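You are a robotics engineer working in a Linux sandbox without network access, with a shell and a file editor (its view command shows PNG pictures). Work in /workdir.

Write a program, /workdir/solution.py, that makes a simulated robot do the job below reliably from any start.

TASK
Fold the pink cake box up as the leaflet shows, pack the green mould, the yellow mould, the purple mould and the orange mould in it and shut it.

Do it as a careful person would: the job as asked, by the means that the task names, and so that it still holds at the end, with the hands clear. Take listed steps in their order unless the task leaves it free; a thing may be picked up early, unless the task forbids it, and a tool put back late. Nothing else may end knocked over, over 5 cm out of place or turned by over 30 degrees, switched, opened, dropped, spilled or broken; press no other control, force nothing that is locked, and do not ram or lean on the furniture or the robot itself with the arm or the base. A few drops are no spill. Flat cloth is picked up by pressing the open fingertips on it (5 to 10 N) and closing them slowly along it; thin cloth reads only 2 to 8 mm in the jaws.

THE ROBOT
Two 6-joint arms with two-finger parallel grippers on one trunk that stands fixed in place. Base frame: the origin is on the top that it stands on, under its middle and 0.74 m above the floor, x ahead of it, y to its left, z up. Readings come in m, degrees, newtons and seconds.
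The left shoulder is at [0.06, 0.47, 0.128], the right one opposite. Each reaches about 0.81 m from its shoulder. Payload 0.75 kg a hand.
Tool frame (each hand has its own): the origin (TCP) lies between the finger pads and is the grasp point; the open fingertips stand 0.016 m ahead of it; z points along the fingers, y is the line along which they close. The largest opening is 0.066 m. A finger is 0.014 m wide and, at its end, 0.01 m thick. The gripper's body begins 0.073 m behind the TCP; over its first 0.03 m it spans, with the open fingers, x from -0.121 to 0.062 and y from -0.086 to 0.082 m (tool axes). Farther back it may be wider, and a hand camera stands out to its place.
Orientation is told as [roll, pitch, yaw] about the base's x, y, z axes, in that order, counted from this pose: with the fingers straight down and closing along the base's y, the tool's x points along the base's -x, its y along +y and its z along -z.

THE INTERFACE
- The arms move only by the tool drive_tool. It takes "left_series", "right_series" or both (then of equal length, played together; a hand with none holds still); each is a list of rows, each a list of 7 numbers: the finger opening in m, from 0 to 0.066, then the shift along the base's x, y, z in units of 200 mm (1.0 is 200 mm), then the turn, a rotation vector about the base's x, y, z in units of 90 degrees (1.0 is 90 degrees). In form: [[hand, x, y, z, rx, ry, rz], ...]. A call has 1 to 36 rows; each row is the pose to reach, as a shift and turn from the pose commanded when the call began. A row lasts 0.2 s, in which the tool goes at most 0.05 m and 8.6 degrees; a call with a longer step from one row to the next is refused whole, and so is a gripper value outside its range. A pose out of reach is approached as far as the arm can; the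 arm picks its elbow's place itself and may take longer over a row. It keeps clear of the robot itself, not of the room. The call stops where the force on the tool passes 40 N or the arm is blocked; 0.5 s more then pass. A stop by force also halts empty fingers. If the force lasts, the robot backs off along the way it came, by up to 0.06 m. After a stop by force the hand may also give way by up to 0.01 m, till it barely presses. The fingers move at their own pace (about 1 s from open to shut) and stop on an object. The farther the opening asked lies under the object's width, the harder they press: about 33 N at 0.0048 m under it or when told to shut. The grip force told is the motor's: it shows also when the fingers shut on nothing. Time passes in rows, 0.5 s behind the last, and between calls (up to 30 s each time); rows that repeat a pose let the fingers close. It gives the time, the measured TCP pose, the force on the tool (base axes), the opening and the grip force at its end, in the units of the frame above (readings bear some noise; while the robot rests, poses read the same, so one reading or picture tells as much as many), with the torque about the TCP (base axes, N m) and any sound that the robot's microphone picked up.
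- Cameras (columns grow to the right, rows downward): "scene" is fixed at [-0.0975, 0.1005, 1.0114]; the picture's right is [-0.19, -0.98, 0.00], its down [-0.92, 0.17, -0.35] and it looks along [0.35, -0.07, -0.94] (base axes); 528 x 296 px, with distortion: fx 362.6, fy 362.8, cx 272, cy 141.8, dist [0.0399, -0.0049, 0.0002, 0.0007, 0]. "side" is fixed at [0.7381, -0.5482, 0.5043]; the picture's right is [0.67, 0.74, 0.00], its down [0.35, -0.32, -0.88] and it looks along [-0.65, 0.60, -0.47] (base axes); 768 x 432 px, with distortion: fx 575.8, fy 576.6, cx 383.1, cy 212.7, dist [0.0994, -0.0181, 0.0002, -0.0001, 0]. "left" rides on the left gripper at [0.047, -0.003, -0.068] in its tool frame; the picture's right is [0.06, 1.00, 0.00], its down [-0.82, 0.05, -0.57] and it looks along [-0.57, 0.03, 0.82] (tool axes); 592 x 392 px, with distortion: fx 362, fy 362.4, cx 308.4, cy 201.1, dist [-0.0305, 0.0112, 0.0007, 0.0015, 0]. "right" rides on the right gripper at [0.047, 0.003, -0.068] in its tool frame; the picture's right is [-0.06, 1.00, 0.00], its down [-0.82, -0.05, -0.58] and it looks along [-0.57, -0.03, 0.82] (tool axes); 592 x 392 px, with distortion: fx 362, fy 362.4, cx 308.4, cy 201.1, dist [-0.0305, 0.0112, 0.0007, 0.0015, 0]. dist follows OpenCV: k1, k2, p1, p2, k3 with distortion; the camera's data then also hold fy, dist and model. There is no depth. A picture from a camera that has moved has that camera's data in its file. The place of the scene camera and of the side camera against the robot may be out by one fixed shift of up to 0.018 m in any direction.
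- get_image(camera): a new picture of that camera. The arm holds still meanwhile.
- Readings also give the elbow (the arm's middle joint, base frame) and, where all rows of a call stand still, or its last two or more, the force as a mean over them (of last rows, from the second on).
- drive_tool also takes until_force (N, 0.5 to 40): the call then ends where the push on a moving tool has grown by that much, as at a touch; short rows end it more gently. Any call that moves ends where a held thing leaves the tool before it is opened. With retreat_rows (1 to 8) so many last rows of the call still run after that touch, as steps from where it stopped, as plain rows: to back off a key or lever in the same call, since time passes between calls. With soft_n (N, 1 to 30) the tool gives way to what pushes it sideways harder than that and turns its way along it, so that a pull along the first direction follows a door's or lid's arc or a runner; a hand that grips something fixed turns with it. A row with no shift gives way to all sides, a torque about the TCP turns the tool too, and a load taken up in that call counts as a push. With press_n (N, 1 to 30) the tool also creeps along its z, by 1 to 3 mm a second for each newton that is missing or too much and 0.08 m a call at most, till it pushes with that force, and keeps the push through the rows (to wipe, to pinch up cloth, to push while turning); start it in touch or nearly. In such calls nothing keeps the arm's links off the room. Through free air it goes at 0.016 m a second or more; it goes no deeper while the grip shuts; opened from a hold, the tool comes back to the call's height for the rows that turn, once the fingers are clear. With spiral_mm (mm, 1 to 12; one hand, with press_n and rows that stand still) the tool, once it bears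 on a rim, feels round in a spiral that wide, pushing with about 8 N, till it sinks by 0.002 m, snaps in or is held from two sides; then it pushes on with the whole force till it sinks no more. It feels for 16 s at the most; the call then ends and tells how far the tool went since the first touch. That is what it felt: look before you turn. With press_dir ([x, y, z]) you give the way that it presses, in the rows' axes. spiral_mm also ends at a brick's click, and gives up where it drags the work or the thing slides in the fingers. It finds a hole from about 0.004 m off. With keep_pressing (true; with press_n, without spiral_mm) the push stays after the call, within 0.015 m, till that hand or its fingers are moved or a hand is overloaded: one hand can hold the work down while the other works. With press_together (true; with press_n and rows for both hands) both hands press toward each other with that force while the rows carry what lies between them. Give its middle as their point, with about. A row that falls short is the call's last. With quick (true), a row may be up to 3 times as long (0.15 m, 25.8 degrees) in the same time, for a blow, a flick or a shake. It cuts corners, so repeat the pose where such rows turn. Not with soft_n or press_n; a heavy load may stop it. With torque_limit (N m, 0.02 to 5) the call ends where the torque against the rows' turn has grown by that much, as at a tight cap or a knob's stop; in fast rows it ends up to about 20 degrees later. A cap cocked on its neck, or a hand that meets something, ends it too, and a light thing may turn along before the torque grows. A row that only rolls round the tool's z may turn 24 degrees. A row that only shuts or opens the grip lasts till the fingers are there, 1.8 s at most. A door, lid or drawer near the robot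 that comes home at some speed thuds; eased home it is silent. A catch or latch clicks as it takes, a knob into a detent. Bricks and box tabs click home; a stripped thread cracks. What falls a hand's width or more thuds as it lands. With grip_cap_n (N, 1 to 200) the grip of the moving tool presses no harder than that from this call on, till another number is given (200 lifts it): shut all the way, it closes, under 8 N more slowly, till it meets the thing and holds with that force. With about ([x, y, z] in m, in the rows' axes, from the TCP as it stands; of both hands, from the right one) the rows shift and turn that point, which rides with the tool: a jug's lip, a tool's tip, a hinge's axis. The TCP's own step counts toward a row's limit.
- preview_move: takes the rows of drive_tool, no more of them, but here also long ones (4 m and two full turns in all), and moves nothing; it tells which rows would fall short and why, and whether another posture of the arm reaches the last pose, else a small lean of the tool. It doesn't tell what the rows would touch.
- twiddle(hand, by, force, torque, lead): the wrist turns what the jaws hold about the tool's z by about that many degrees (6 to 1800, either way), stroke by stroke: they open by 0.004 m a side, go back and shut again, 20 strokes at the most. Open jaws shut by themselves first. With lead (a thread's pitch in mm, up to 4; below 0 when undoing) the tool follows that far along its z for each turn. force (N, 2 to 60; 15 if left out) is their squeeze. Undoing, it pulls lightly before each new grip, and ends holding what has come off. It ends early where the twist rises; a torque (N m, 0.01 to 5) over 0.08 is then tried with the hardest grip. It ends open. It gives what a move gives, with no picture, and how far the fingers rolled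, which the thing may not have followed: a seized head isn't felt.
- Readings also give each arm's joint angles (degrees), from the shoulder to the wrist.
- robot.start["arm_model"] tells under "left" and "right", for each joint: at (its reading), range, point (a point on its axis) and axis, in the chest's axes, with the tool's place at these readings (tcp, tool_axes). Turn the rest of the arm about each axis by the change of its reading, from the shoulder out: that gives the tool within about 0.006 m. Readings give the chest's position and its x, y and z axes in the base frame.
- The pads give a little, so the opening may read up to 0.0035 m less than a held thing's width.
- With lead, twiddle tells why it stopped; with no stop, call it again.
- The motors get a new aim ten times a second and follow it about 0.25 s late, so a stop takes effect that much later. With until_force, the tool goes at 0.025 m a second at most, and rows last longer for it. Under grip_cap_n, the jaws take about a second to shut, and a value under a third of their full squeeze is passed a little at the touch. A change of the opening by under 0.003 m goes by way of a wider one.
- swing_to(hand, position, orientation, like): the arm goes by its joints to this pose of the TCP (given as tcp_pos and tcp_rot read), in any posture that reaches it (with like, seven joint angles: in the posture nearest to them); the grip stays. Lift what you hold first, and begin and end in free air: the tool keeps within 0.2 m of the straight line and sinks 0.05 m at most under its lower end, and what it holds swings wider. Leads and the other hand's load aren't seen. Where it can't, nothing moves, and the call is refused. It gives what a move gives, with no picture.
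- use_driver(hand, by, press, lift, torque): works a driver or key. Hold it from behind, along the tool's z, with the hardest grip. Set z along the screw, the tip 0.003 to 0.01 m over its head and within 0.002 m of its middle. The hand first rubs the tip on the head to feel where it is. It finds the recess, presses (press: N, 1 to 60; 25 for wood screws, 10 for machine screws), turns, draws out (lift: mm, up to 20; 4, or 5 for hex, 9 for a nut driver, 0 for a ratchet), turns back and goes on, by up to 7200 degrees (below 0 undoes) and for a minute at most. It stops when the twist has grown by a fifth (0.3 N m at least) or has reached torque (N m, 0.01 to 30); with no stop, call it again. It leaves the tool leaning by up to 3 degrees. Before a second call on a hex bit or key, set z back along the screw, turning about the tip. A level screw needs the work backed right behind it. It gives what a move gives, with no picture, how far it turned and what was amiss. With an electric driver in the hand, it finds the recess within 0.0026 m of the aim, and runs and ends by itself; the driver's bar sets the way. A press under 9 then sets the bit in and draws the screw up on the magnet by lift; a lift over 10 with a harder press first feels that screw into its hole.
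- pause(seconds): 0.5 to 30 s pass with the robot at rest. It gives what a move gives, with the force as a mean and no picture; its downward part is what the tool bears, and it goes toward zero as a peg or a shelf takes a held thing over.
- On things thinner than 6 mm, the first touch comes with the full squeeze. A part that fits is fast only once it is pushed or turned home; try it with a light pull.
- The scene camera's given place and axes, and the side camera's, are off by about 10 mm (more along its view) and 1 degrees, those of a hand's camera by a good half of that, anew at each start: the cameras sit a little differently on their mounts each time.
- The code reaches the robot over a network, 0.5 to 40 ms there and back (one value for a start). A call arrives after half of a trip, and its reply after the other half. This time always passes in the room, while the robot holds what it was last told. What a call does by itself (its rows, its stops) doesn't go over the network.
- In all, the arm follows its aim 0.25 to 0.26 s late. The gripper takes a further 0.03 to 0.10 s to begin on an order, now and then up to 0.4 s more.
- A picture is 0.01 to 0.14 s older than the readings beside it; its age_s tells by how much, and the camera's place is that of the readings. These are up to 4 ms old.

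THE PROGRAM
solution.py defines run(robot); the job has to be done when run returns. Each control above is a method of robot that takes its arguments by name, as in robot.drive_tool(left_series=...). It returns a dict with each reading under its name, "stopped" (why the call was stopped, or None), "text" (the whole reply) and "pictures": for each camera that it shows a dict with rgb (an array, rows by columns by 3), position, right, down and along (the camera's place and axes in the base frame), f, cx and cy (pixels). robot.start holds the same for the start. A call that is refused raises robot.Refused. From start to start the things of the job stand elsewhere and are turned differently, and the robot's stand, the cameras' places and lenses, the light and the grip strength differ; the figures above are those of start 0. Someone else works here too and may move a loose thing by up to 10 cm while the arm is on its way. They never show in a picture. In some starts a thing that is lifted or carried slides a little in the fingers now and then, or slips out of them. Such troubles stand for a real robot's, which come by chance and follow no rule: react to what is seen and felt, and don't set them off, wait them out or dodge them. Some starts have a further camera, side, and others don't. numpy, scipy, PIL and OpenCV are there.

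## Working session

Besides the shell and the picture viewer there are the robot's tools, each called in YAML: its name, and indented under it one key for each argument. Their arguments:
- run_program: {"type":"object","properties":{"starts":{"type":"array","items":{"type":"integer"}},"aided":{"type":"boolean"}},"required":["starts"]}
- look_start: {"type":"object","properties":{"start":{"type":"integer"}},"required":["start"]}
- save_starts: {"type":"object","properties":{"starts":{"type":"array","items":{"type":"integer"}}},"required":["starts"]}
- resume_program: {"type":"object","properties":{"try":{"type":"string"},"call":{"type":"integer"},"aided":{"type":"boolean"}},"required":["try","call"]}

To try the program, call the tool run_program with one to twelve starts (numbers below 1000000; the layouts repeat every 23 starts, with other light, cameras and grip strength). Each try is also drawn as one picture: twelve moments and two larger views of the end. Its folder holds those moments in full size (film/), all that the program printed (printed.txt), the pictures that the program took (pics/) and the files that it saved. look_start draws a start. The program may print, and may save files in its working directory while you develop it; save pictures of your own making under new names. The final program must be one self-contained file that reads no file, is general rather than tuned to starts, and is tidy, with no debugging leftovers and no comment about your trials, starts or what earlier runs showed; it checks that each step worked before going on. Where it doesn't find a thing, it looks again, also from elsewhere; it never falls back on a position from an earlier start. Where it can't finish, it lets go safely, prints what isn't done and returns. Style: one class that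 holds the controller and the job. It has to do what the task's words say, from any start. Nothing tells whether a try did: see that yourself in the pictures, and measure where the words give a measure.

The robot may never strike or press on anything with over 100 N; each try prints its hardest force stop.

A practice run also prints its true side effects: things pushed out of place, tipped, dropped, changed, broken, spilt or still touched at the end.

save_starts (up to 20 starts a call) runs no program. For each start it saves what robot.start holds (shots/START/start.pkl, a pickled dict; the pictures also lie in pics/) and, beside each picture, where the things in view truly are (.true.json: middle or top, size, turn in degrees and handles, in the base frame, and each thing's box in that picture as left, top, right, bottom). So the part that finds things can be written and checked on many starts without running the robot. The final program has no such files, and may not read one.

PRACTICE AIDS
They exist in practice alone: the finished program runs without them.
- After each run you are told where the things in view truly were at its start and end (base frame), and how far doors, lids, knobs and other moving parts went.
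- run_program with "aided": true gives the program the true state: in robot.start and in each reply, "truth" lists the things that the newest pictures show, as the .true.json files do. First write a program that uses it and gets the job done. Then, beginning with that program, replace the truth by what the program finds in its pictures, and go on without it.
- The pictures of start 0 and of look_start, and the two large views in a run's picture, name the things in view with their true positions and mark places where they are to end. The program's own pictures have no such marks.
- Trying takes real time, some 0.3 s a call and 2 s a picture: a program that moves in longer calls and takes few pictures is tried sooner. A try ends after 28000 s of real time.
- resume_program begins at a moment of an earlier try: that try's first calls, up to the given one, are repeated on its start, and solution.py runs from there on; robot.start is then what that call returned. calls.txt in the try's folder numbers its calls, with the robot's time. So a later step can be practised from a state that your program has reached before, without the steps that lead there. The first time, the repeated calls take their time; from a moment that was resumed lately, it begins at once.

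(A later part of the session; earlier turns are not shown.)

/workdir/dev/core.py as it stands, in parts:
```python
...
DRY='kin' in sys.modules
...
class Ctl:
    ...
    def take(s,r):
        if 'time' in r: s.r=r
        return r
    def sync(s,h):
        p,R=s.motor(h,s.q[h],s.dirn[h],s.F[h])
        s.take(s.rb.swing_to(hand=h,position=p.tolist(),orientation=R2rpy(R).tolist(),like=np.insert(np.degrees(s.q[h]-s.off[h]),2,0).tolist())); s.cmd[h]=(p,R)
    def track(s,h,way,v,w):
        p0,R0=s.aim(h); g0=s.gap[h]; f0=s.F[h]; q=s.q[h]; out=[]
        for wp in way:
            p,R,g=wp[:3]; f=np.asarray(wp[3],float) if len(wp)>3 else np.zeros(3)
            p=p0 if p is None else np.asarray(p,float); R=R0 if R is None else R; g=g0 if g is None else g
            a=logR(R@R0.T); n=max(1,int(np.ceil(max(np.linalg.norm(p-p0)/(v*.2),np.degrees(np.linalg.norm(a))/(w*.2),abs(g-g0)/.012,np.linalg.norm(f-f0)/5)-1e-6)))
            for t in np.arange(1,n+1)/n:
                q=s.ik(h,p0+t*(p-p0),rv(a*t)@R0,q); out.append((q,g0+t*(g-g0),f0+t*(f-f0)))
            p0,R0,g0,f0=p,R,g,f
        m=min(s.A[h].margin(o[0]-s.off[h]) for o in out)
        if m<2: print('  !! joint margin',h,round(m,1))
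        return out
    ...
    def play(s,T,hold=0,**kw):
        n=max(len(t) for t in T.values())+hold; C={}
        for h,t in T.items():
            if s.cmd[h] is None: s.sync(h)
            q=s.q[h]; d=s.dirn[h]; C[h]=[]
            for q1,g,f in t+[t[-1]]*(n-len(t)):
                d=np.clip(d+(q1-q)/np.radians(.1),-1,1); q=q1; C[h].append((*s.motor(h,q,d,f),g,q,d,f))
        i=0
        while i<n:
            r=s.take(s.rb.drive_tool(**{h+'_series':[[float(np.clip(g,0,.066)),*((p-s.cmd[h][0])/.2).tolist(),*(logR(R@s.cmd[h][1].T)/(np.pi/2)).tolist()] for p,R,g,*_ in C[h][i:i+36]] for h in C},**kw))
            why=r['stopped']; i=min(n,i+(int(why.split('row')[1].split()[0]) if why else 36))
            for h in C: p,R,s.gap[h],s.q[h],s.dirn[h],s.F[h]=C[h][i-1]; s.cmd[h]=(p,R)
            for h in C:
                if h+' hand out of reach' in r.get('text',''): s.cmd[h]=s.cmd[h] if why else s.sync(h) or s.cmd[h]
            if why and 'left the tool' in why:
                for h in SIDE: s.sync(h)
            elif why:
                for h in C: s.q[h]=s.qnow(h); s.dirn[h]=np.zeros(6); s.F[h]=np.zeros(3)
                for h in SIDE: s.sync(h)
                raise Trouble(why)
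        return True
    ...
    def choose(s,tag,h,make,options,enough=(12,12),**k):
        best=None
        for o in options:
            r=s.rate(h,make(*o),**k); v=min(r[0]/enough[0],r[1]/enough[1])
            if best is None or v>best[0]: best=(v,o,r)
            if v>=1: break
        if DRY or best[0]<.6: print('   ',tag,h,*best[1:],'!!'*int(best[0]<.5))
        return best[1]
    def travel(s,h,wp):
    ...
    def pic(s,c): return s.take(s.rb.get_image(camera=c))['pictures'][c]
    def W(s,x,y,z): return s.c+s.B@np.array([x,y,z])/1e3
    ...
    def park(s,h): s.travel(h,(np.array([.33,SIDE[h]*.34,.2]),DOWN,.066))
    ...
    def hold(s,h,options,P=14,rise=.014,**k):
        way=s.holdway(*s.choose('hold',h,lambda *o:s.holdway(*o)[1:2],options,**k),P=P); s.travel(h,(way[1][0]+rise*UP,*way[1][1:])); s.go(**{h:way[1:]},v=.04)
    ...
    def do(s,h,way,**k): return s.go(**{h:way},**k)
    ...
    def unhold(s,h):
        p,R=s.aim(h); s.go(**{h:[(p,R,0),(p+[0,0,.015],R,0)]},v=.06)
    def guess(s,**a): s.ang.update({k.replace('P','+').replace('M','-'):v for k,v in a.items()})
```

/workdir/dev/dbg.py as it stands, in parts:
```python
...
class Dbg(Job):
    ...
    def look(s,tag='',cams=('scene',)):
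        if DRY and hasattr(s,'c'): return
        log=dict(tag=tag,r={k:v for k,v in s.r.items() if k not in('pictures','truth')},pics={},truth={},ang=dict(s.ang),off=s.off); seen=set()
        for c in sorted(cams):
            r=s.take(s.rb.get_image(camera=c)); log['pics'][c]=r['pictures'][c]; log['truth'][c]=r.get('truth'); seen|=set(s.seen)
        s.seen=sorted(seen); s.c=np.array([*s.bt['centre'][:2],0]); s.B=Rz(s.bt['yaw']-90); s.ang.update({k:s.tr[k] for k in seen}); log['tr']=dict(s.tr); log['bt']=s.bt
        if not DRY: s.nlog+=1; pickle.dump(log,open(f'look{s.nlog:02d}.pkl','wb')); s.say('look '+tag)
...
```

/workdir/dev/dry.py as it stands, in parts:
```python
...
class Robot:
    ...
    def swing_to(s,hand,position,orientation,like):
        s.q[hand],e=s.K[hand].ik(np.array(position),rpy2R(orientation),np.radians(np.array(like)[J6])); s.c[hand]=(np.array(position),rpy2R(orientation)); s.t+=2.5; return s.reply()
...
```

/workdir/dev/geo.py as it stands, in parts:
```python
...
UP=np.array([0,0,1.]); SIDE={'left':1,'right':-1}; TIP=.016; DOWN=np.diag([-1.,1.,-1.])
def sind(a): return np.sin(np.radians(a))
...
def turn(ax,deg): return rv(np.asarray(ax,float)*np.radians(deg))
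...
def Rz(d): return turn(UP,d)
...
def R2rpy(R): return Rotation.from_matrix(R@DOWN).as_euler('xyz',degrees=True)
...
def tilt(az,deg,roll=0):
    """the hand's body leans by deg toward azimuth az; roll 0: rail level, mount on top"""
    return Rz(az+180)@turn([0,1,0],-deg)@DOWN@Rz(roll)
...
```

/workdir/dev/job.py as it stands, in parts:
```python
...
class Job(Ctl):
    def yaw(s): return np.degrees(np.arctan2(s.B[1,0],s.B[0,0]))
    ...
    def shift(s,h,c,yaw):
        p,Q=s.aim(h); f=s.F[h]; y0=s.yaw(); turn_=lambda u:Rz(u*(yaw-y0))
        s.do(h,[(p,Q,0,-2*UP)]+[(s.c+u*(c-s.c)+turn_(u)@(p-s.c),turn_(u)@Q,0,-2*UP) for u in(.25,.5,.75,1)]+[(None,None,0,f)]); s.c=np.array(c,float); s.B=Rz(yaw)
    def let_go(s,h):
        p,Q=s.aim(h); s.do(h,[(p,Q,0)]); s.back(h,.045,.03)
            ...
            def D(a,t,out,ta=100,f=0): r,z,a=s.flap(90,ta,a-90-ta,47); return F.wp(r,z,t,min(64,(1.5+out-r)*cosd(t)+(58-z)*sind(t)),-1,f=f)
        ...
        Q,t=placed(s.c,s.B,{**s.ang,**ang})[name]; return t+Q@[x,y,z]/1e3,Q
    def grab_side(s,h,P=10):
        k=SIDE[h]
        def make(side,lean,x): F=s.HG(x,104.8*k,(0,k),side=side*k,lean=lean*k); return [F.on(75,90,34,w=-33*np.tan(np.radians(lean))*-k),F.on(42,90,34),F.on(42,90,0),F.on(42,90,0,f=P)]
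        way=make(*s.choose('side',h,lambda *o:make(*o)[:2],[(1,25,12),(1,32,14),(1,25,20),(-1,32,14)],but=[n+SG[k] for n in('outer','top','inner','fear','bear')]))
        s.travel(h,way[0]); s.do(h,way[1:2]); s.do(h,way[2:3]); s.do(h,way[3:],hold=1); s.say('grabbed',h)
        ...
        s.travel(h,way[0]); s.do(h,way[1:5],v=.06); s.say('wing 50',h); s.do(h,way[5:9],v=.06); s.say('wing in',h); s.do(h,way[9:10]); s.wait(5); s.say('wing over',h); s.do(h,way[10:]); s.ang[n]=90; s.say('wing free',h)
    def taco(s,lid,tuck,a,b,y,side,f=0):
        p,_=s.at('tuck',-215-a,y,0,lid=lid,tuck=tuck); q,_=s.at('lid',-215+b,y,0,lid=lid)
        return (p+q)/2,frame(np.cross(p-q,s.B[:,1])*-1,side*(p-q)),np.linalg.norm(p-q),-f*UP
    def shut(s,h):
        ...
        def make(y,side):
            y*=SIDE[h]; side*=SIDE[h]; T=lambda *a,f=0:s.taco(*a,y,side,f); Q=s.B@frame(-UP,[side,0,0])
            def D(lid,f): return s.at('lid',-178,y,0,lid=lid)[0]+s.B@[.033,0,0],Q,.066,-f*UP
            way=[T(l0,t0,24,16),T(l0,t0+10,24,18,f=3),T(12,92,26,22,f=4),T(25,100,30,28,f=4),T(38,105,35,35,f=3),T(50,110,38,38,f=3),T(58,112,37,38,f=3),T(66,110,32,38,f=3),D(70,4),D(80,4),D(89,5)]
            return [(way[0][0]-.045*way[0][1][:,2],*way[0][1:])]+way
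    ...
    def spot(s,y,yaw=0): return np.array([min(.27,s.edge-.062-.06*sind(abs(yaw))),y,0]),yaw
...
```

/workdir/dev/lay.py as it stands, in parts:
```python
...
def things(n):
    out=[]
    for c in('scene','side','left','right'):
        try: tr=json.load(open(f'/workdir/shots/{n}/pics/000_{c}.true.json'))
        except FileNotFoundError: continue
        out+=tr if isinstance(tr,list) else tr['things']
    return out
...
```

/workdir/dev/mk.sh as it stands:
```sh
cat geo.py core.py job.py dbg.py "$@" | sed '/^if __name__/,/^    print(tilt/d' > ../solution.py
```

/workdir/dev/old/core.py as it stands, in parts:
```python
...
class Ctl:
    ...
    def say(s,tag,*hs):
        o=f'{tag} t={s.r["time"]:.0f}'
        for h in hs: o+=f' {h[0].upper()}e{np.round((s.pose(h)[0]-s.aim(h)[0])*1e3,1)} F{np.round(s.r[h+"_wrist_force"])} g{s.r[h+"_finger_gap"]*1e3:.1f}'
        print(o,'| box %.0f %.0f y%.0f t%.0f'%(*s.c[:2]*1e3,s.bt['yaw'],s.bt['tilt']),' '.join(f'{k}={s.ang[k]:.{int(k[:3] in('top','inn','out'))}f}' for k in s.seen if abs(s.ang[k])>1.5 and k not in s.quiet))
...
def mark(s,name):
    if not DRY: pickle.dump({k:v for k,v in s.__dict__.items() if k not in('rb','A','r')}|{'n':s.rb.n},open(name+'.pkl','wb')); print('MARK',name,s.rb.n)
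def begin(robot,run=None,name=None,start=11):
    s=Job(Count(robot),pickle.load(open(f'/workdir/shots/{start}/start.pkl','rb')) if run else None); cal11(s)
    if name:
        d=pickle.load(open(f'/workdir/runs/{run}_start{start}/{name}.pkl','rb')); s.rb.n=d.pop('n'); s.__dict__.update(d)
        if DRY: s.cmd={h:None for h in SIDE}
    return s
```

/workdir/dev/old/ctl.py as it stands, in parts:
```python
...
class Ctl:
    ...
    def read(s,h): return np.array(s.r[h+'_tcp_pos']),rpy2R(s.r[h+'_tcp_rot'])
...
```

View /workdir/tmp/v.png

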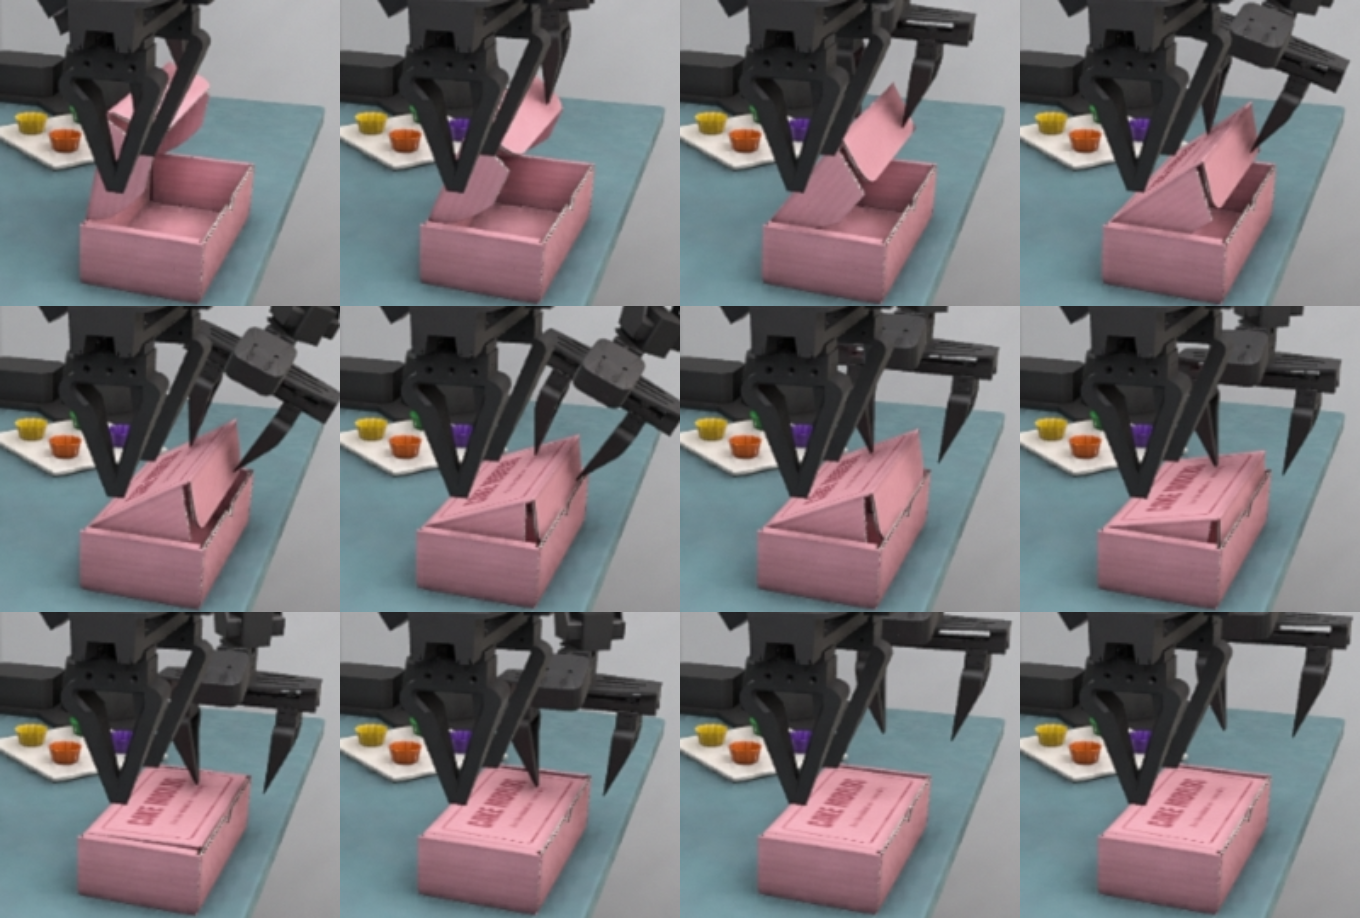

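```bash
cd /workdir/dev; python3 - <<'E'
s=open('core.py').read()
old=s[s.index("        s.take(s.rb.swing_to("):s.index("    def track(")]
s=s.replace(old,"""        for _ in range(3):
            if not s.take(s.rb.swing_to(hand=h,position=p.tolist(),orientation=R2rpy(R).tolist(),like=np.insert(np.degrees(s.q[h]-s.off[h]),2,0).tolist()))['stopped']: break
        s.cmd[h]=(p,R)
""")
s=s.replace("for h in SIDE: s.sync(h)","for h in sorted(SIDE,key=lambda h:h not in C): s.sync(h)")
open('core.py','w').write(s)
s=open('job.py').read()
s=s.replace("D(70,4),D(80,4),D(89,5)]","D(74,5),D(82,5),D(89,5)]")
s=s.replace("    def taco(s","""    def rim(s,m,az,side,g,up=0,lean=19):
        Q=tilt(az,lean,90*side); return m+Rz(az)@[.0175,0,.007]-up*Q[:,2],Q,g
    def pack(s,m,i,h=L):
        goal=s.W(-11,44*i-66,3.5); yaw=s.yaw(); s.moulds=[o for o in s.moulds if o is not m]; m=m-.0105*UP
        def put(side): w=s.rim(goal,yaw,side,0); return [(w[0]+s.B@[.03,0,.085],w[1],0),(w[0]+s.B@[.004,0,.035],w[1],0),w,(*w[:2],.009),(w[0]+s.B@[.004,0,.035],w[1],.009),(w[0]+s.B@[.03,0,.085],w[1],.009)]
        side,=s.choose('put',h,put,[(1,),(-1,)],enough=(10,3),but=['base']); down=put(side)
        def get(az): return [s.rim(m,az,side,.02,.05),s.rim(m,az,side,.02),s.rim(m,az,side,0)]
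        way=get(*s.choose('get',h,get,[(a,) for a in(0,30,-30,60,-60,90,-90)],but=['mould'],skip=3)); s.travel(h,way[0]); s.do(h,way[1:2],v=.06); s.say('at',h); s.do(h,way[2:]); s.say('gripped',h)
        s.do(h,[(way[2][0]+.09*UP,*way[2][1:])]); s.pic(h); s.travel(h,down[0]); s.say('over',h); s.do(h,down[1:3],v=.06); s.say('down',h); s.pic(h); s.do(h,down[3:4]); s.do(h,down[4:]); s.pic(h); s.say('put',h); print(np.round([(o-s.c)@s.B*1e3 for o in s.tm]))
    def taco(s""")
open('job.py','w').write(s)
E
cat > e.py <<'E'
def run(robot):
    if DRY:
        s=begin(robot); s.c,yaw=s.spot(0.02); s.B=Rz(0); s.guess(front=89,back=89,lid=0,tuck=70,fearP=90,fearM=90,bearP=90,bearM=90,outerP=90,outerM=90,topP=80,topM=80,innerP=100,innerM=100,wingP=86,wingM=86); s.park(L); s.park(R)
    else:
        s=begin(robot,'058','wing-'); s.grab_side(L); s.shift(L,*s.spot(.025)); s.let_go(L); s.park(L); s.look('held')
    for i,m in enumerate(list(s.moulds)): s.pack(m,i)
    s.park(L); s.look('packed',('scene','side')); mark(s,'packed'); s.shut(L)
E
sh mk.sh e.py; python3 dry.py 11 12 9 22 4; python3 -c "
from lay import things
for t in things(11):
    if t['name']=='mould': print(t)"
```

```text
== start 11
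    put left (1,) (-8, 1, 'tuck') !!
    get left (-30,) (28, 12, 'foot') 
  !! travel clearance left (np.float64(-0.018847354803011133), 'tuck')
  !! joint margin left -4.5
  !! joint margin left -7.9
[[-200.  319.   20.]
 [-253.  254.   20.]
 [-135.  266.   20.]
 [-187.  201.   20.]]
    put left (1,) (8, 1, 'tuck') !!
    get left (-30,) (37, 23, 'foot') 
  !! travel clearance left (np.float64(-0.018847354803011133), 'tuck')
[[-200.  319.   20.]
 [-253.  254.   20.]
 [-135.  266.   20.]
 [-187.  201.   20.]]
    put left (1,) (24, 1, 'tuck') !!
    get left (0,) (38, 30, 'foot') 
[[-200.  319.   20.]
 [-253.  254.   20.]
 [-135.  266.   20.]
 [-187.  201.   20.]]
    put left (1,) (34, 1, 'tuck') !!
    get left (0,) (31, 48, 'foot') 
[[-200.  319.   20.]
 [-253.  254.   20.]
 [-135.  266.   20.]
 [-187.  201.   20.]]
    shut left (50, 1) (30, 18, 'wing+') 
114 s 51 calls
== start 12
    put left (1,) (4, 1, 'tuck') !!
    get left (-30,) (33, 23, 'foot') 
[[ -96.  314.   21.]
 [-180.  324.   21.]
 [-106.  231.   21.]
 [-190.  241.   21.]]
    put left (1,) (23, 1, 'tuck') !!
    get left (-60,) (30, 12, 'foot') 
[[ -96.  314.   21.]
 [-180.  324.   21.]
 [-106.  231.   21.]
 [-190.  241.   21.]]
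    put left (1,) (27, 1, 'tuck') !!
    get left (0,) (36, 29, 'foot') 
[[ -96.  314.   21.]
 [-180.  324.   21.]
 [-106.  231.   21.]
 [-190.  241.   21.]]
    put left (1,) (31, 1, 'tuck') !!
    get left (-30,) (40, 34, 'foot') 
[[ -96.  314.   21.]
 [-180.  324.   21.]
 [-106.  231.   21.]
 [-190.  241.   21.]]
    shut left (50, 1) (37, 3, 'pole') !!
112 s 51 calls
== start 9
    put left (1,) (-8, 1, 'tuck') !!
    get left (-30,) (35, 29, 'foot') 
  !! travel clearance left (np.float64(-0.01881837683415915), 'tuck')
  !! joint margin left -4.5
  !! joint margin left -7.9
[[-146.  313.   21.]
 [-228.  293.   21.]
 [-127.  231.   21.]
 [-208.  211.   21.]]
    put left (1,) (8, 1, 'tuck') !!
    get left (-60,) (36, 35, 'foot') 
  !! travel clearance left (np.float64(-0.01881837683415923), 'tuck')
[[-146.  313.   21.]
 [-228.  293.   21.]
 [-127.  231.   21.]
 [-208.  211.   21.]]
    put left (1,) (24, 1, 'tuck') !!
    get left (0,) (42, 49, 'table') 
[[-146.  313.   21.]
 [-228.  293.   21.]
 [-127.  231.   21.]
 [-208.  211.   21.]]
    put left (1,) (33, 1, 'tuck') !!
    get left (0,) (28, 33, 'foot') 
[[-146.  313.   21.]
 [-228.  293.   21.]
 [-127.  231.   21.]
 [-208.  211.   21.]]
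    shut left (50, 1) (30, 18, 'wing+') 
114 s 51 calls
== start 22
    put left (1,) (-8, 1, 'tuck') !!
    get left (0,) (42, 48, 'table') 
  !! travel clearance left (np.float64(-0.018653190274045734), 'tuck')
  !! joint margin left -4.5
  !! joint margin left -7.9
[[-104.  268.   20.]
 [ -59.  198.   20.]
 [ -34.  313.   20.]
 [  11.  243.   20.]]
    put left (1,) (8, 1, 'tuck') !!
    get left (0,) (46, 34, 'wing+') 
  !! travel clearance left (np.float64(-0.01883286605025198), 'tuck')
[[-104.  268.   20.]
 [ -59.  198.   20.]
 [ -34.  313.   20.]
 [  11.  243.   20.]]
    put left (1,) (24, 1, 'tuck') !!
    get left (0,) (49, 48, 'table') 
[[-104.  268.   20.]
 [ -59.  198.   20.]
 [ -34.  313.   20.]
 [  11.  243.   20.]]
    put left (1,) (33, 1, 'tuck') !!
    get left (0,) (48, 48, 'table') 
[[-104.  268.   20.]
 [ -59.  198.   20.]
 [ -34.  313.   20.]
 [  11.  243.   20.]]
    shut left (50, 1) (30, 18, 'wing+') 
104 s 51 calls
== start 4
    put left (1,) (-8, 1, 'tuck') !!
    get left (0,) (37, 34, 'foot') 
  !! travel clearance left (np.float64(-0.01884117276394658), 'tuck')
  !! joint margin left -4.5
  !! joint margin left -7.9
[[-164.  229.   20.]
 [-133.  151.   20.]
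 [ -86.  260.   20.]
 [ -55.  182.   20.]]
    put left (1,) (8, 1, 'tuck') !!
    get left (90,) (22, 48, 'table') 
  !! travel clearance left (np.float64(-0.01884117276394658), 'tuck')
[[-164.  229.   20.]
 [-133.  151.   20.]
 [ -86.  260.   20.]
 [ -55.  182.   20.]]
    put left (1,) (24, 1, 'tuck') !!
    get left (0,) (46, 48, 'table') 
[[-164.  229.   20.]
 [-133.  151.   20.]
 [ -86.  260.   20.]
 [ -55.  182.   20.]]
    put left (1,) (33, 1, 'tuck') !!
    get left (0,) (44, 18, 'wing+') 
[[-164.  229.   20.]
 [-133.  151.   20.]
 [ -86.  260.   20.]
 [ -55.  182.   20.]]
    shut left (50, 1) (30, 18, 'wing+') 
113 s 51 calls
{'name': 'mould', 'centre': [0.07, 0.339, 0.02], 'size': [0.043, 0.043, 0.021], 'yaw': -129.0, 'tilt': 0, 'foot_top_z': [0.01, 0.031], 'box': [374, 108, 389, 122]}
{'name': 'mould', 'centre': [0.017, 0.274, 0.02], 'size': [0.043, 0.043, 0.021], 'yaw': -122.0, 'tilt': 0, 'foot_top_z': [0.01, 0.031], 'box': [349, 93, 364, 107]}
{'name': 'mould', 'centre': [0.135, 0.286, 0.02], 'size': [0.043, 0.043, 0.021], 'yaw': -115.0, 'tilt': 0, 'foot_top_z': [0.01, 0.031], 'box': [359, 130, 374, 145]}
{'name': 'mould', 'centre': [0.083, 0.221, 0.02], 'size': [0.043, 0.043, 0.021], 'yaw': -108.0, 'tilt': 0, 'foot_top_z': [0.01, 0.031], 'box': [332, 114, 349, 129]}
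{'name': 'mould', 'centre': [0.07, 0.339, 0.02], 'size': [0.043, 0.043, 0.021], 'yaw': -129.0, 'tilt': 0, 'foot_top_z': [0.01, 0.031], 'box': [402, 151, 415, 164]}
{'name': 'mould', 'centre': [0.017, 0.274, 0.02], 'size': [0.043, 0.043, 0.021], 'yaw': -122.0, 'tilt': 0, 'foot_top_z': [0.01, 0.031], 'box': [369, 156, 388, 169]}
{'name': 'mould', 'centre': [0.135, 0.286, 0.02], 'size': [0.043, 0.043, 0.021], 'yaw': -115.0, 'tilt': 0, 'foot_top_z': [0.01, 0.031], 'box': [422, 160, 442, 173]}
{'name': 'mould', 'centre': [0.083, 0.221, 0.02], 'size': [0.043, 0.043, 0.021], 'yaw': -108.0, 'tilt': 0, 'foot_top_z': [0.01, 0.031], 'box': [388, 165, 409, 180]}
{'name': 'mould', 'centre': [0.07, 0.339, 0.02], 'size': [0.043, 0.043, 0.021], 'yaw': -129.0, 'tilt': 0, 'foot_top_z': [0.01, 0.031]}
{'name': 'mould', 'centre': [0.017, 0.274, 0.02], 'size': [0.043, 0.043, 0.021], 'yaw': -122.0, 'tilt': 0, 'foot_top_z': [0.01, 0.031]}
{'name': 'mould', 'centre': [0.135, 0.286, 0.02], 'size': [0.043, 0.043, 0.021], 'yaw': -115.0, 'tilt': 0, 'foot_top_z': [0.01, 0.031]}
{'name': 'mould', 'centre': [0.083, 0.221, 0.02], 'size': [0.043, 0.043, 0.021], 'yaw': -108.0, 'tilt': 0, 'foot_top_z': [0.01, 0.031]}
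{'name': 'mould', 'centre': [0.07, 0.339, 0.02], 'size': [0.043, 0.043, 0.021], 'yaw': -129.0, 'tilt': 0, 'foot_top_z': [0.01, 0.031]}
{'name': 'mould', 'centre': [0.017, 0.274, 0.02], 'size': [0.043, 0.043, 0.021], 'yaw': -122.0, 'tilt': 0, 'foot_top_z': [0.01, 0.031]}
{'name': 'mould', 'centre': [0.135, 0.286, 0.02], 'size': [0.043, 0.043, 0.021], 'yaw': -115.0, 'tilt': 0, 'foot_top_z': [0.01, 0.031]}
{'name': 'mould', 'centre': [0.083, 0.221, 0.02], 'size': [0.043, 0.043, 0.021], 'yaw': -108.0, 'tilt': 0, 'foot_top_z': [0.01, 0.031]}
```

```bash
cd /workdir/dev; python3 - <<'E'
s=open('job.py').read()
a=s.index("    def rim(s"); b=s.index("    def taco(s")
s=s[:a]+"""    def pack(s,m,i,h=L):
        goal=s.W(-10,44*i-66,3.5); s.moulds=[o for o in s.moulds if o is not m]; m=m-.0105*UP
        def rim(c,az,sway,lean): return c+Rz(az)@[.0175,0,.007+.006*sind(sway)],Rz(az)@turn([1,0,0],-sway)@tilt(0,lean,90)
        def put(*o):
            p,Q=rim(goal,s.yaw(),*o); way=[p+s.B@[.05,0,.085],p+s.B@[.016,0,.036],p+s.B@[.003,0,.015],p]; return [(x,Q,0) for x in way]+[(x,Q,.009) for x in way[::-1]]
        o=s.choose('put',h,put,[(w,19) for w in(0,10,20,28)],enough=(18,3),but=['base']); down=put(*o)
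        def get(az): p,Q=rim(m,az,*o); return [(p+Rz(az)@[.008,0,.045],Q,.02),(p,Q,.02),(p,Q,0),(p+.09*UP,Q,0)]
        way=get(*s.choose('get',h,get,[(a,) for a in(0,-30,30,-60,60,-90,90)],but=['mould'],skip=3)); s.travel(h,way[0]); s.do(h,way[1:2],v=.06); s.say('at',h); s.do(h,way[2:3]); s.say('gripped',h)
        s.do(h,way[3:]); s.pic(h); s.travel(h,down[0]); s.say('over',h); s.do(h,down[1:4],v=.06); s.say('down',h); s.pic(h); s.do(h,down[4:5]); s.do(h,down[5:]); s.pic(h); s.say('put',h)
        if not DRY: print(np.round([(o-s.c)@s.B*1e3 for o in s.tm]).tolist())
"""+s[b:]
open('job.py','w').write(s)
E
sh mk.sh e.py; python3 dry.py 11 12 4
```

```text
== start 11
    put left (20, 19) (14, 0, 'front') !!
    get left (-90,) (35, 20, 'foot') 
    put left (10, 19) (17, 0, 'front') !!
    get left (-60,) (40, 44, 'table') 
    put left (0, 19) (19, 0, 'tuck') !!
    get left (0,) (38, 30, 'foot') 
    put left (0, 19) (30, 0, 'tuck') !!
    get left (0,) (25, 48, 'foot') 
    shut left (50, 1) (30, 18, 'wing+') 
115 s 51 calls
== start 12
    put left (10, 19) (17, 0, 'front') !!
    get left (-60,) (35, 25, 'foot') 
    put left (0, 19) (19, 0, 'tuck') !!
    get left (-60,) (30, 12, 'foot') 
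    put left (0, 19) (28, 0, 'tuck') !!
    get left (0,) (30, 29, 'foot') 
    put left (0, 19) (32, 0, 'tuck') !!
    get left (-30,) (37, 34, 'foot') 
    shut left (50, 1) (37, 3, 'pole') !!
114 s 51 calls
== start 4
    put left (20, 19) (14, 0, 'front') !!
    get left (-30,) (40, 39, 'table') 
    put left (10, 19) (17, 0, 'front') !!
    get left (60,) (12, 44, 'table') 
    put left (0, 19) (19, 0, 'tuck') !!
    get left (0,) (46, 48, 'table') 
    put left (0, 19) (30, 0, 'tuck') !!
    get left (0,) (41, 19, 'wing+') 
    shut left (50, 1) (30, 18, 'wing+') 
113 s 51 calls
```

```bash
cd /workdir/dev; python3 - <<'E'
s=open('job.py').read()
s=s.replace("way=[p+s.B@[.05,0,.085],p+s.B@[.016,0,.036],p+s.B@[.003,0,.015],p]","way=[p+s.B@[.02,0,.08],p+s.B@[.008,0,.036],p+s.B@[.003,0,.015],p]")
s=s.replace("goal=s.W(-10,44*i-66,3.5)","goal=s.W(-14,44*i-66,3.5)").replace("[(w,19) for w in(0,10,20,28)],enough=(18,3)","[(w,21) for w in(0,10,20,28)],enough=(16,3)")
open('job.py','w').write(s)
E
cat > e.py <<'E'
def run(robot):
    V=('scene','side')
    if DRY:
        s=begin(robot); s.c,yaw=s.spot(0.02); s.B=Rz(0); s.guess(front=89,back=89,lid=0,tuck=-10,fearP=90,fearM=90,bearP=90,bearM=90,outerP=90,outerM=90,topP=80,topM=80,innerP=100,innerM=100); s.park(L); s.park(R)
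    else:
        s=begin(robot,'056','roll+'); s.shift(R,*s.spot(.02)); s.let_go(R); s.park(R)
    for k in(-1,1):
        s.hold(HAND[k],[(0,105.5*k,90*k,0,0)],P=14,z=61) if 0 else s.home(k)
    s.look('held',V); mark(s,'home')
    for i,m in enumerate(list(s.moulds)): s.pack(m,i)
    s.park(L); s.look('packed',V); mark(s,'packed')
E
python3 - <<'E'
s=open('/workdir/dev/job.py').read()
s=s.replace("    def grab_side(s","""    def home(s,k):
        h=HAND[k]; Q=s.B@tilt(0,12,180); p=s.W(4,104.8*k,62); s.travel(h,(p+.02*UP,Q,0)); s.do(h,[(p,Q,0),(p,Q,0,-14*UP)],v=.04,hold=3); s.say('home',h); s.unhold(h); s.say('',h); s.park(h)
    def grab_side(s""")
open('/workdir/dev/job.py','w').write(s)
E
sh mk.sh e.py; python3 dry.py 11 12 4
```

```text
== start 11
    put left (10, 21) (7, 0, 'front') !!
    get left (-90,) (35, 22, 'foot') 
    put left (0, 21) (11, 0, 'front') !!
    get left (-30,) (38, 25, 'foot') 
    put left (0, 21) (26, 0, 'front') !!
    get left (0,) (39, 33, 'foot') 
    put left (0, 21) (35, 0, 'front') !!
    get left (0,) (27, 32, 'wing+') 
88 s 45 calls
== start 12
    put left (0, 21) (8, 0, 'front') !!
    get left (-30,) (34, 26, 'foot') 
    put left (0, 21) (23, 0, 'front') !!
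    get left (-60,) (31, 15, 'foot') 
    put left (0, 21) (27, 0, 'front') !!
    get left (0,) (32, 26, 'wing+') 
    put left (0, 21) (31, 0, 'front') !!
    get left (-30,) (38, 16, 'wing+') 
87 s 45 calls
== start 4
    put left (10, 21) (7, 0, 'front') !!
    get left (0,) (35, 21, 'foot') 
    put left (0, 21) (11, 0, 'front') !!
    get left (90,) (20, 42, 'wing+') 
    put left (0, 21) (25, 0, 'front') !!
    get left (0,) (44, 46, 'table') 
    put left (0, 21) (35, 0, 'front') !!
    get left (30,) (19, 12, 'wing+') 
87 s 45 calls
```

resume_program:
  try: "056_start11"
  call: 170
  aided: true

```text
start 11: the program ran to its end; ended at 474 s after 62 calls; force stops 0; side effects: none; picture: runs/060_start11/film.png
truly, at the start (base frame, m): pink cake box middle [0.222, -0.118, 0.002], turned 89.0 degrees; mould middle [0.07, 0.339, 0.02], turned -129.0 degrees; pink cake box inside top [0.218, -0.118, 0.003], turned 89.0 degrees; mould middle [0.017, 0.274, 0.02], turned -122.0 degrees; mould middle [0.135, 0.286, 0.02], turned -115.0 degrees; mould middle [0.083, 0.221, 0.02], turned -108.0 degrees; pink cake box left inner wall middle [0.218, -0.317, 0.002], turned to 0.0 degrees (shut 90.0, open 0.0); pink cake box left front ear middle [0.3, -0.248, 0.002], turned to -0.0 degrees (shut 90.0, open 0.0); pink cake box left wall top middle [0.218, -0.286, 0.002], turned to 0.0 degrees (shut 90.0, open 0.0); pink cake box left outer wall middle [0.219, -0.255, 0.002], turned to -0.0 degrees (shut 90.0, open 0.0); small white board middle [0.076, 0.28, 0.005], turned -129.0 degrees; pink cake box right inner wall middle [0.226, 0.08, 0.002], turned to 0.0 degrees (shut 90.0, open 0.0); pink cake box left back ear middle [0.139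, -0.245, 0.002], turned to 0.0 degrees (shut 90.0, open 0.0); pink cake box right wall top middle [0.225, 0.05, 0.002], turned to 0.0 degrees (shut 90.0, open 0.0); pink cake box front wall middle [0.304, -0.12, 0.002], turned to -0.0 degrees (shut 90.0, open 0.0); pink cake box right front ear middle [0.305, 0.009, 0.002], turned to -0.0 degrees (shut 90.0, open 0.0)
truly, at the end (base frame, m): pink cake box middle [0.271, 0.022, 0.002], turned 91.0 degrees; mould middle [0.257, -0.039, 0.013], turned -1.0 degrees; pink cake box inside top [0.267, 0.021, 0.003], turned 91.0 degrees; mould middle [0.256, 0.004, 0.013], turned -77.0 degrees; mould middle [0.256, 0.047, 0.013], turned -116.0 degrees; mould middle [0.255, 0.091, 0.013], turned -105.0 degrees; pink cake box right lid wing middle [0.21, 0.138, 0.111], turned to 1.0 degrees (shut 90.0, open 0.0); pink cake box right wall top middle [0.27, 0.127, 0.058], turned to 85.9 degrees (shut 90.0, open 0.0); pink cake box right front ear middle [0.301, 0.127, 0.029], turned to 89.5 degrees (shut 90.0, open 0.0); pink cake box right outer wall middle [0.27, 0.13, 0.03], turned to 89.5 degrees (shut 90.0, open 0.0); pink cake box left lid wing middle [0.214, -0.097, 0.111], turned to 0.5 degrees (shut 90.0, open 0.0); pink cake box right inner wall middle [0.27, 0.123, 0.031], turned to 93.4 degrees (shut 90.0, open 0.0); pink cake box right back ear middle [0.238, 0.126, 0.03], turned to 89.4 degrees (shut 90.0, open 0.0); pink cake box left wall top middle [0.273, -0.084, 0.058], turned to 81.0 degrees (shut 90.0, open 0.0); pink cake box left outer wall middle [0.273, -0.087, 0.03], turned to 89.5 degrees (shut 90.0, open 0.0); pink cake box left inner wall middle [0.273, -0.08, 0.031], turned to 98.2 degrees (shut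 90.0, open 0.0)
truly, parts that move: pink cake box left inner wall turns from 90 (shut) to 0 (open) degrees: 0 at the start, 0 to 99.3 on the way, 98.2 at the end; pink cake box left front ear turns from 90 (shut) to 0 (open) degrees: -0 at the start, -0 to 90 on the way, 89.5 at the end; pink cake box left wall top turns from 90 (shut) to 0 (open) degrees: 0 at the start, 0 to 81 on the way, 81 at the end; pink cake box left outer wall turns from 90 (shut) to 0 (open) degrees: -0 at the start, -0 to 90.4 on the way, 89.5 at the end; pink cake box right inner wall turns from 90 (shut) to 0 (open) degrees: 0 at the start, 0 to 99.4 on the way, 93.4 at the end; pink cake box left back ear turns from 90 (shut) to 0 (open) degrees: 0 at the start, 0 to 0 on the way, 0 at the end; pink cake box right wall top turns from 90 (shut) to 0 (open) degrees: 0 at the start, 0 to 86 on the way, 85.9 at the end; pink cake box front wall turns from 90 (shut) to 0 (open) degrees: -0 at the start, -0 to 89 on the way, 88.8 at the end
  NOTE heard: click, click
home t=379 Re[-2.7  1.3 -1.6] F[ 2.  4. 18.] g0.1 | box 269 22 y0 t0 top-=80.9 inner-=98.2
 t=381 Re[-2.9  1.2  0.9] F[ 1.  1. -5.] g0.1 | box 269 22 y0 t0 
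home t=387 Le[ 0.4 -1.5 -0.8] F[ 0. -2. 21.] g0.1 | box 269 22 y0 t0 top+=85.8 inner+=94.7
 t=388 Le[ 0.3 -0.5 -0.3] F[-1.  0. -6.] g0.1 | box 269 22 y0 t0 inner+=93.4 outer+=89.5
look held t=390 | box 269 22 y0 t0 
MARK home 185
    put left (10, 21) (9, 0, 'front') !!
at t=395 Le[-1.1 -2.   0.1] F[-0. -3. 12.] g19.4 | box 269 22 y0 t0 
gripped t=397 Le[-1.9  3.8  0. ] F[-0. -2. 15.] g4.1 | box 269 22 y0 t0 
over t=406 Le[ 1.2  2.7 -6. ] F[-9. 12. -2.] g3.5 | box 269 22 y0 t0 
down t=408 Le[ 0.5 -0.6  0.7] F[ 2. -3.  7.] g3.5 | box 270 22 y0 t0 
put t=411 Le[ 1.5  1.2 -0.1] F[-12.  18.  -3.] g9.4 | box 272 21 y1 t0 
[[-12.0, -61.0, 13.0], [-252.0, 252.0, 20.0], [-134.0, 264.0, 20.0], [-186.0, 199.0, 20.0]]
    put left (0, 21) (13, 0, 'front') !!
at t=420 Le[ 0.6 -0.4  0.3] F[ 2. -1.  7.] g20.1 | box 272 21 y1 t0 
gripped t=421 Le[-0.8  0.3 -1.4] F[0. 1. 2.] g3.9 | box 272 21 y1 t0 
over t=430 Le[ 1.9 -0.9  0.4] F[ 1. -2.  4.] g3.8 | box 272 21 y1 t0 
down t=432 Le[-0.7  0.5 -0.2] F[ 3. -3.  2.] g3.8 | box 272 21 y1 t0 
put t=434 Le[ 0.2  0.8 -0.1] F[-12.  16.  -2.] g9.7 | box 272 22 y1 t0 
[[-12.0, -61.0, 13.0], [-12.0, -16.0, 13.0], [-134.0, 264.0, 20.0], [-186.0, 199.0, 20.0]]
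    put left (0, 21) (26, 0, 'front') !!
at t=440 Le[0.8 0.3 0.8] F[ 3.  1. 11.] g19.2 | box 272 22 y1 t0 
gripped t=442 Le[-0.3 -0.2 -1.2] F[ 3. -3.  5.] g3.7 | box 272 22 y1 t0 
over t=448 Le[0.5 0.5 0.1] F[ 2. -2.  4.] g3.6 | box 272 22 y1 t0 
down t=450 Le[ 1.  -0.3  0.5] F[ 2. -2.  4.] g3.7 | box 272 22 y1 t0 
put t=452 Le[ 0.9 -0.3 -1.2] F[-0.  0. -5.] g9.2 | box 272 22 y1 t0 
[[-12.0, -61.0, 13.0], [-13.0, -17.0, 13.0], [-13.0, 25.0, 13.0], [-187.0, 199.0, 20.0]]
    put left (0, 21) (33, 0, 'front') !!
at t=458 Le[ 0.5 -1.   0.7] F[2. 0. 7.] g19.8 | box 272 22 y1 t0 
gripped t=460 Le[-0.1 -0.9 -0.8] F[ 2. -3.  4.] g3.6 | box 272 22 y1 t0 
over t=467 Le[3. 0. 0.] F[ 10. -11.  -0.] g3.5 | box 272 22 y1 t0 
down t=469 Le[-0.2 -0.6 -0.6] F[ 2. -0.  5.] g3.5 | box 272 22 y1 t0 
put t=472 Le[ 2.  -0.2  0. ] F[-1.  1. -4.] g8.8 | box 271 22 y1 t0 
[[-12.0, -61.0, 13.0], [-13.0, -18.0, 13.0], [-13.0, 25.0, 13.0], [-14.0, 69.0, 13.0]]
look packed t=474 | box 271 22 y1 t0 
MARK packed 232
```

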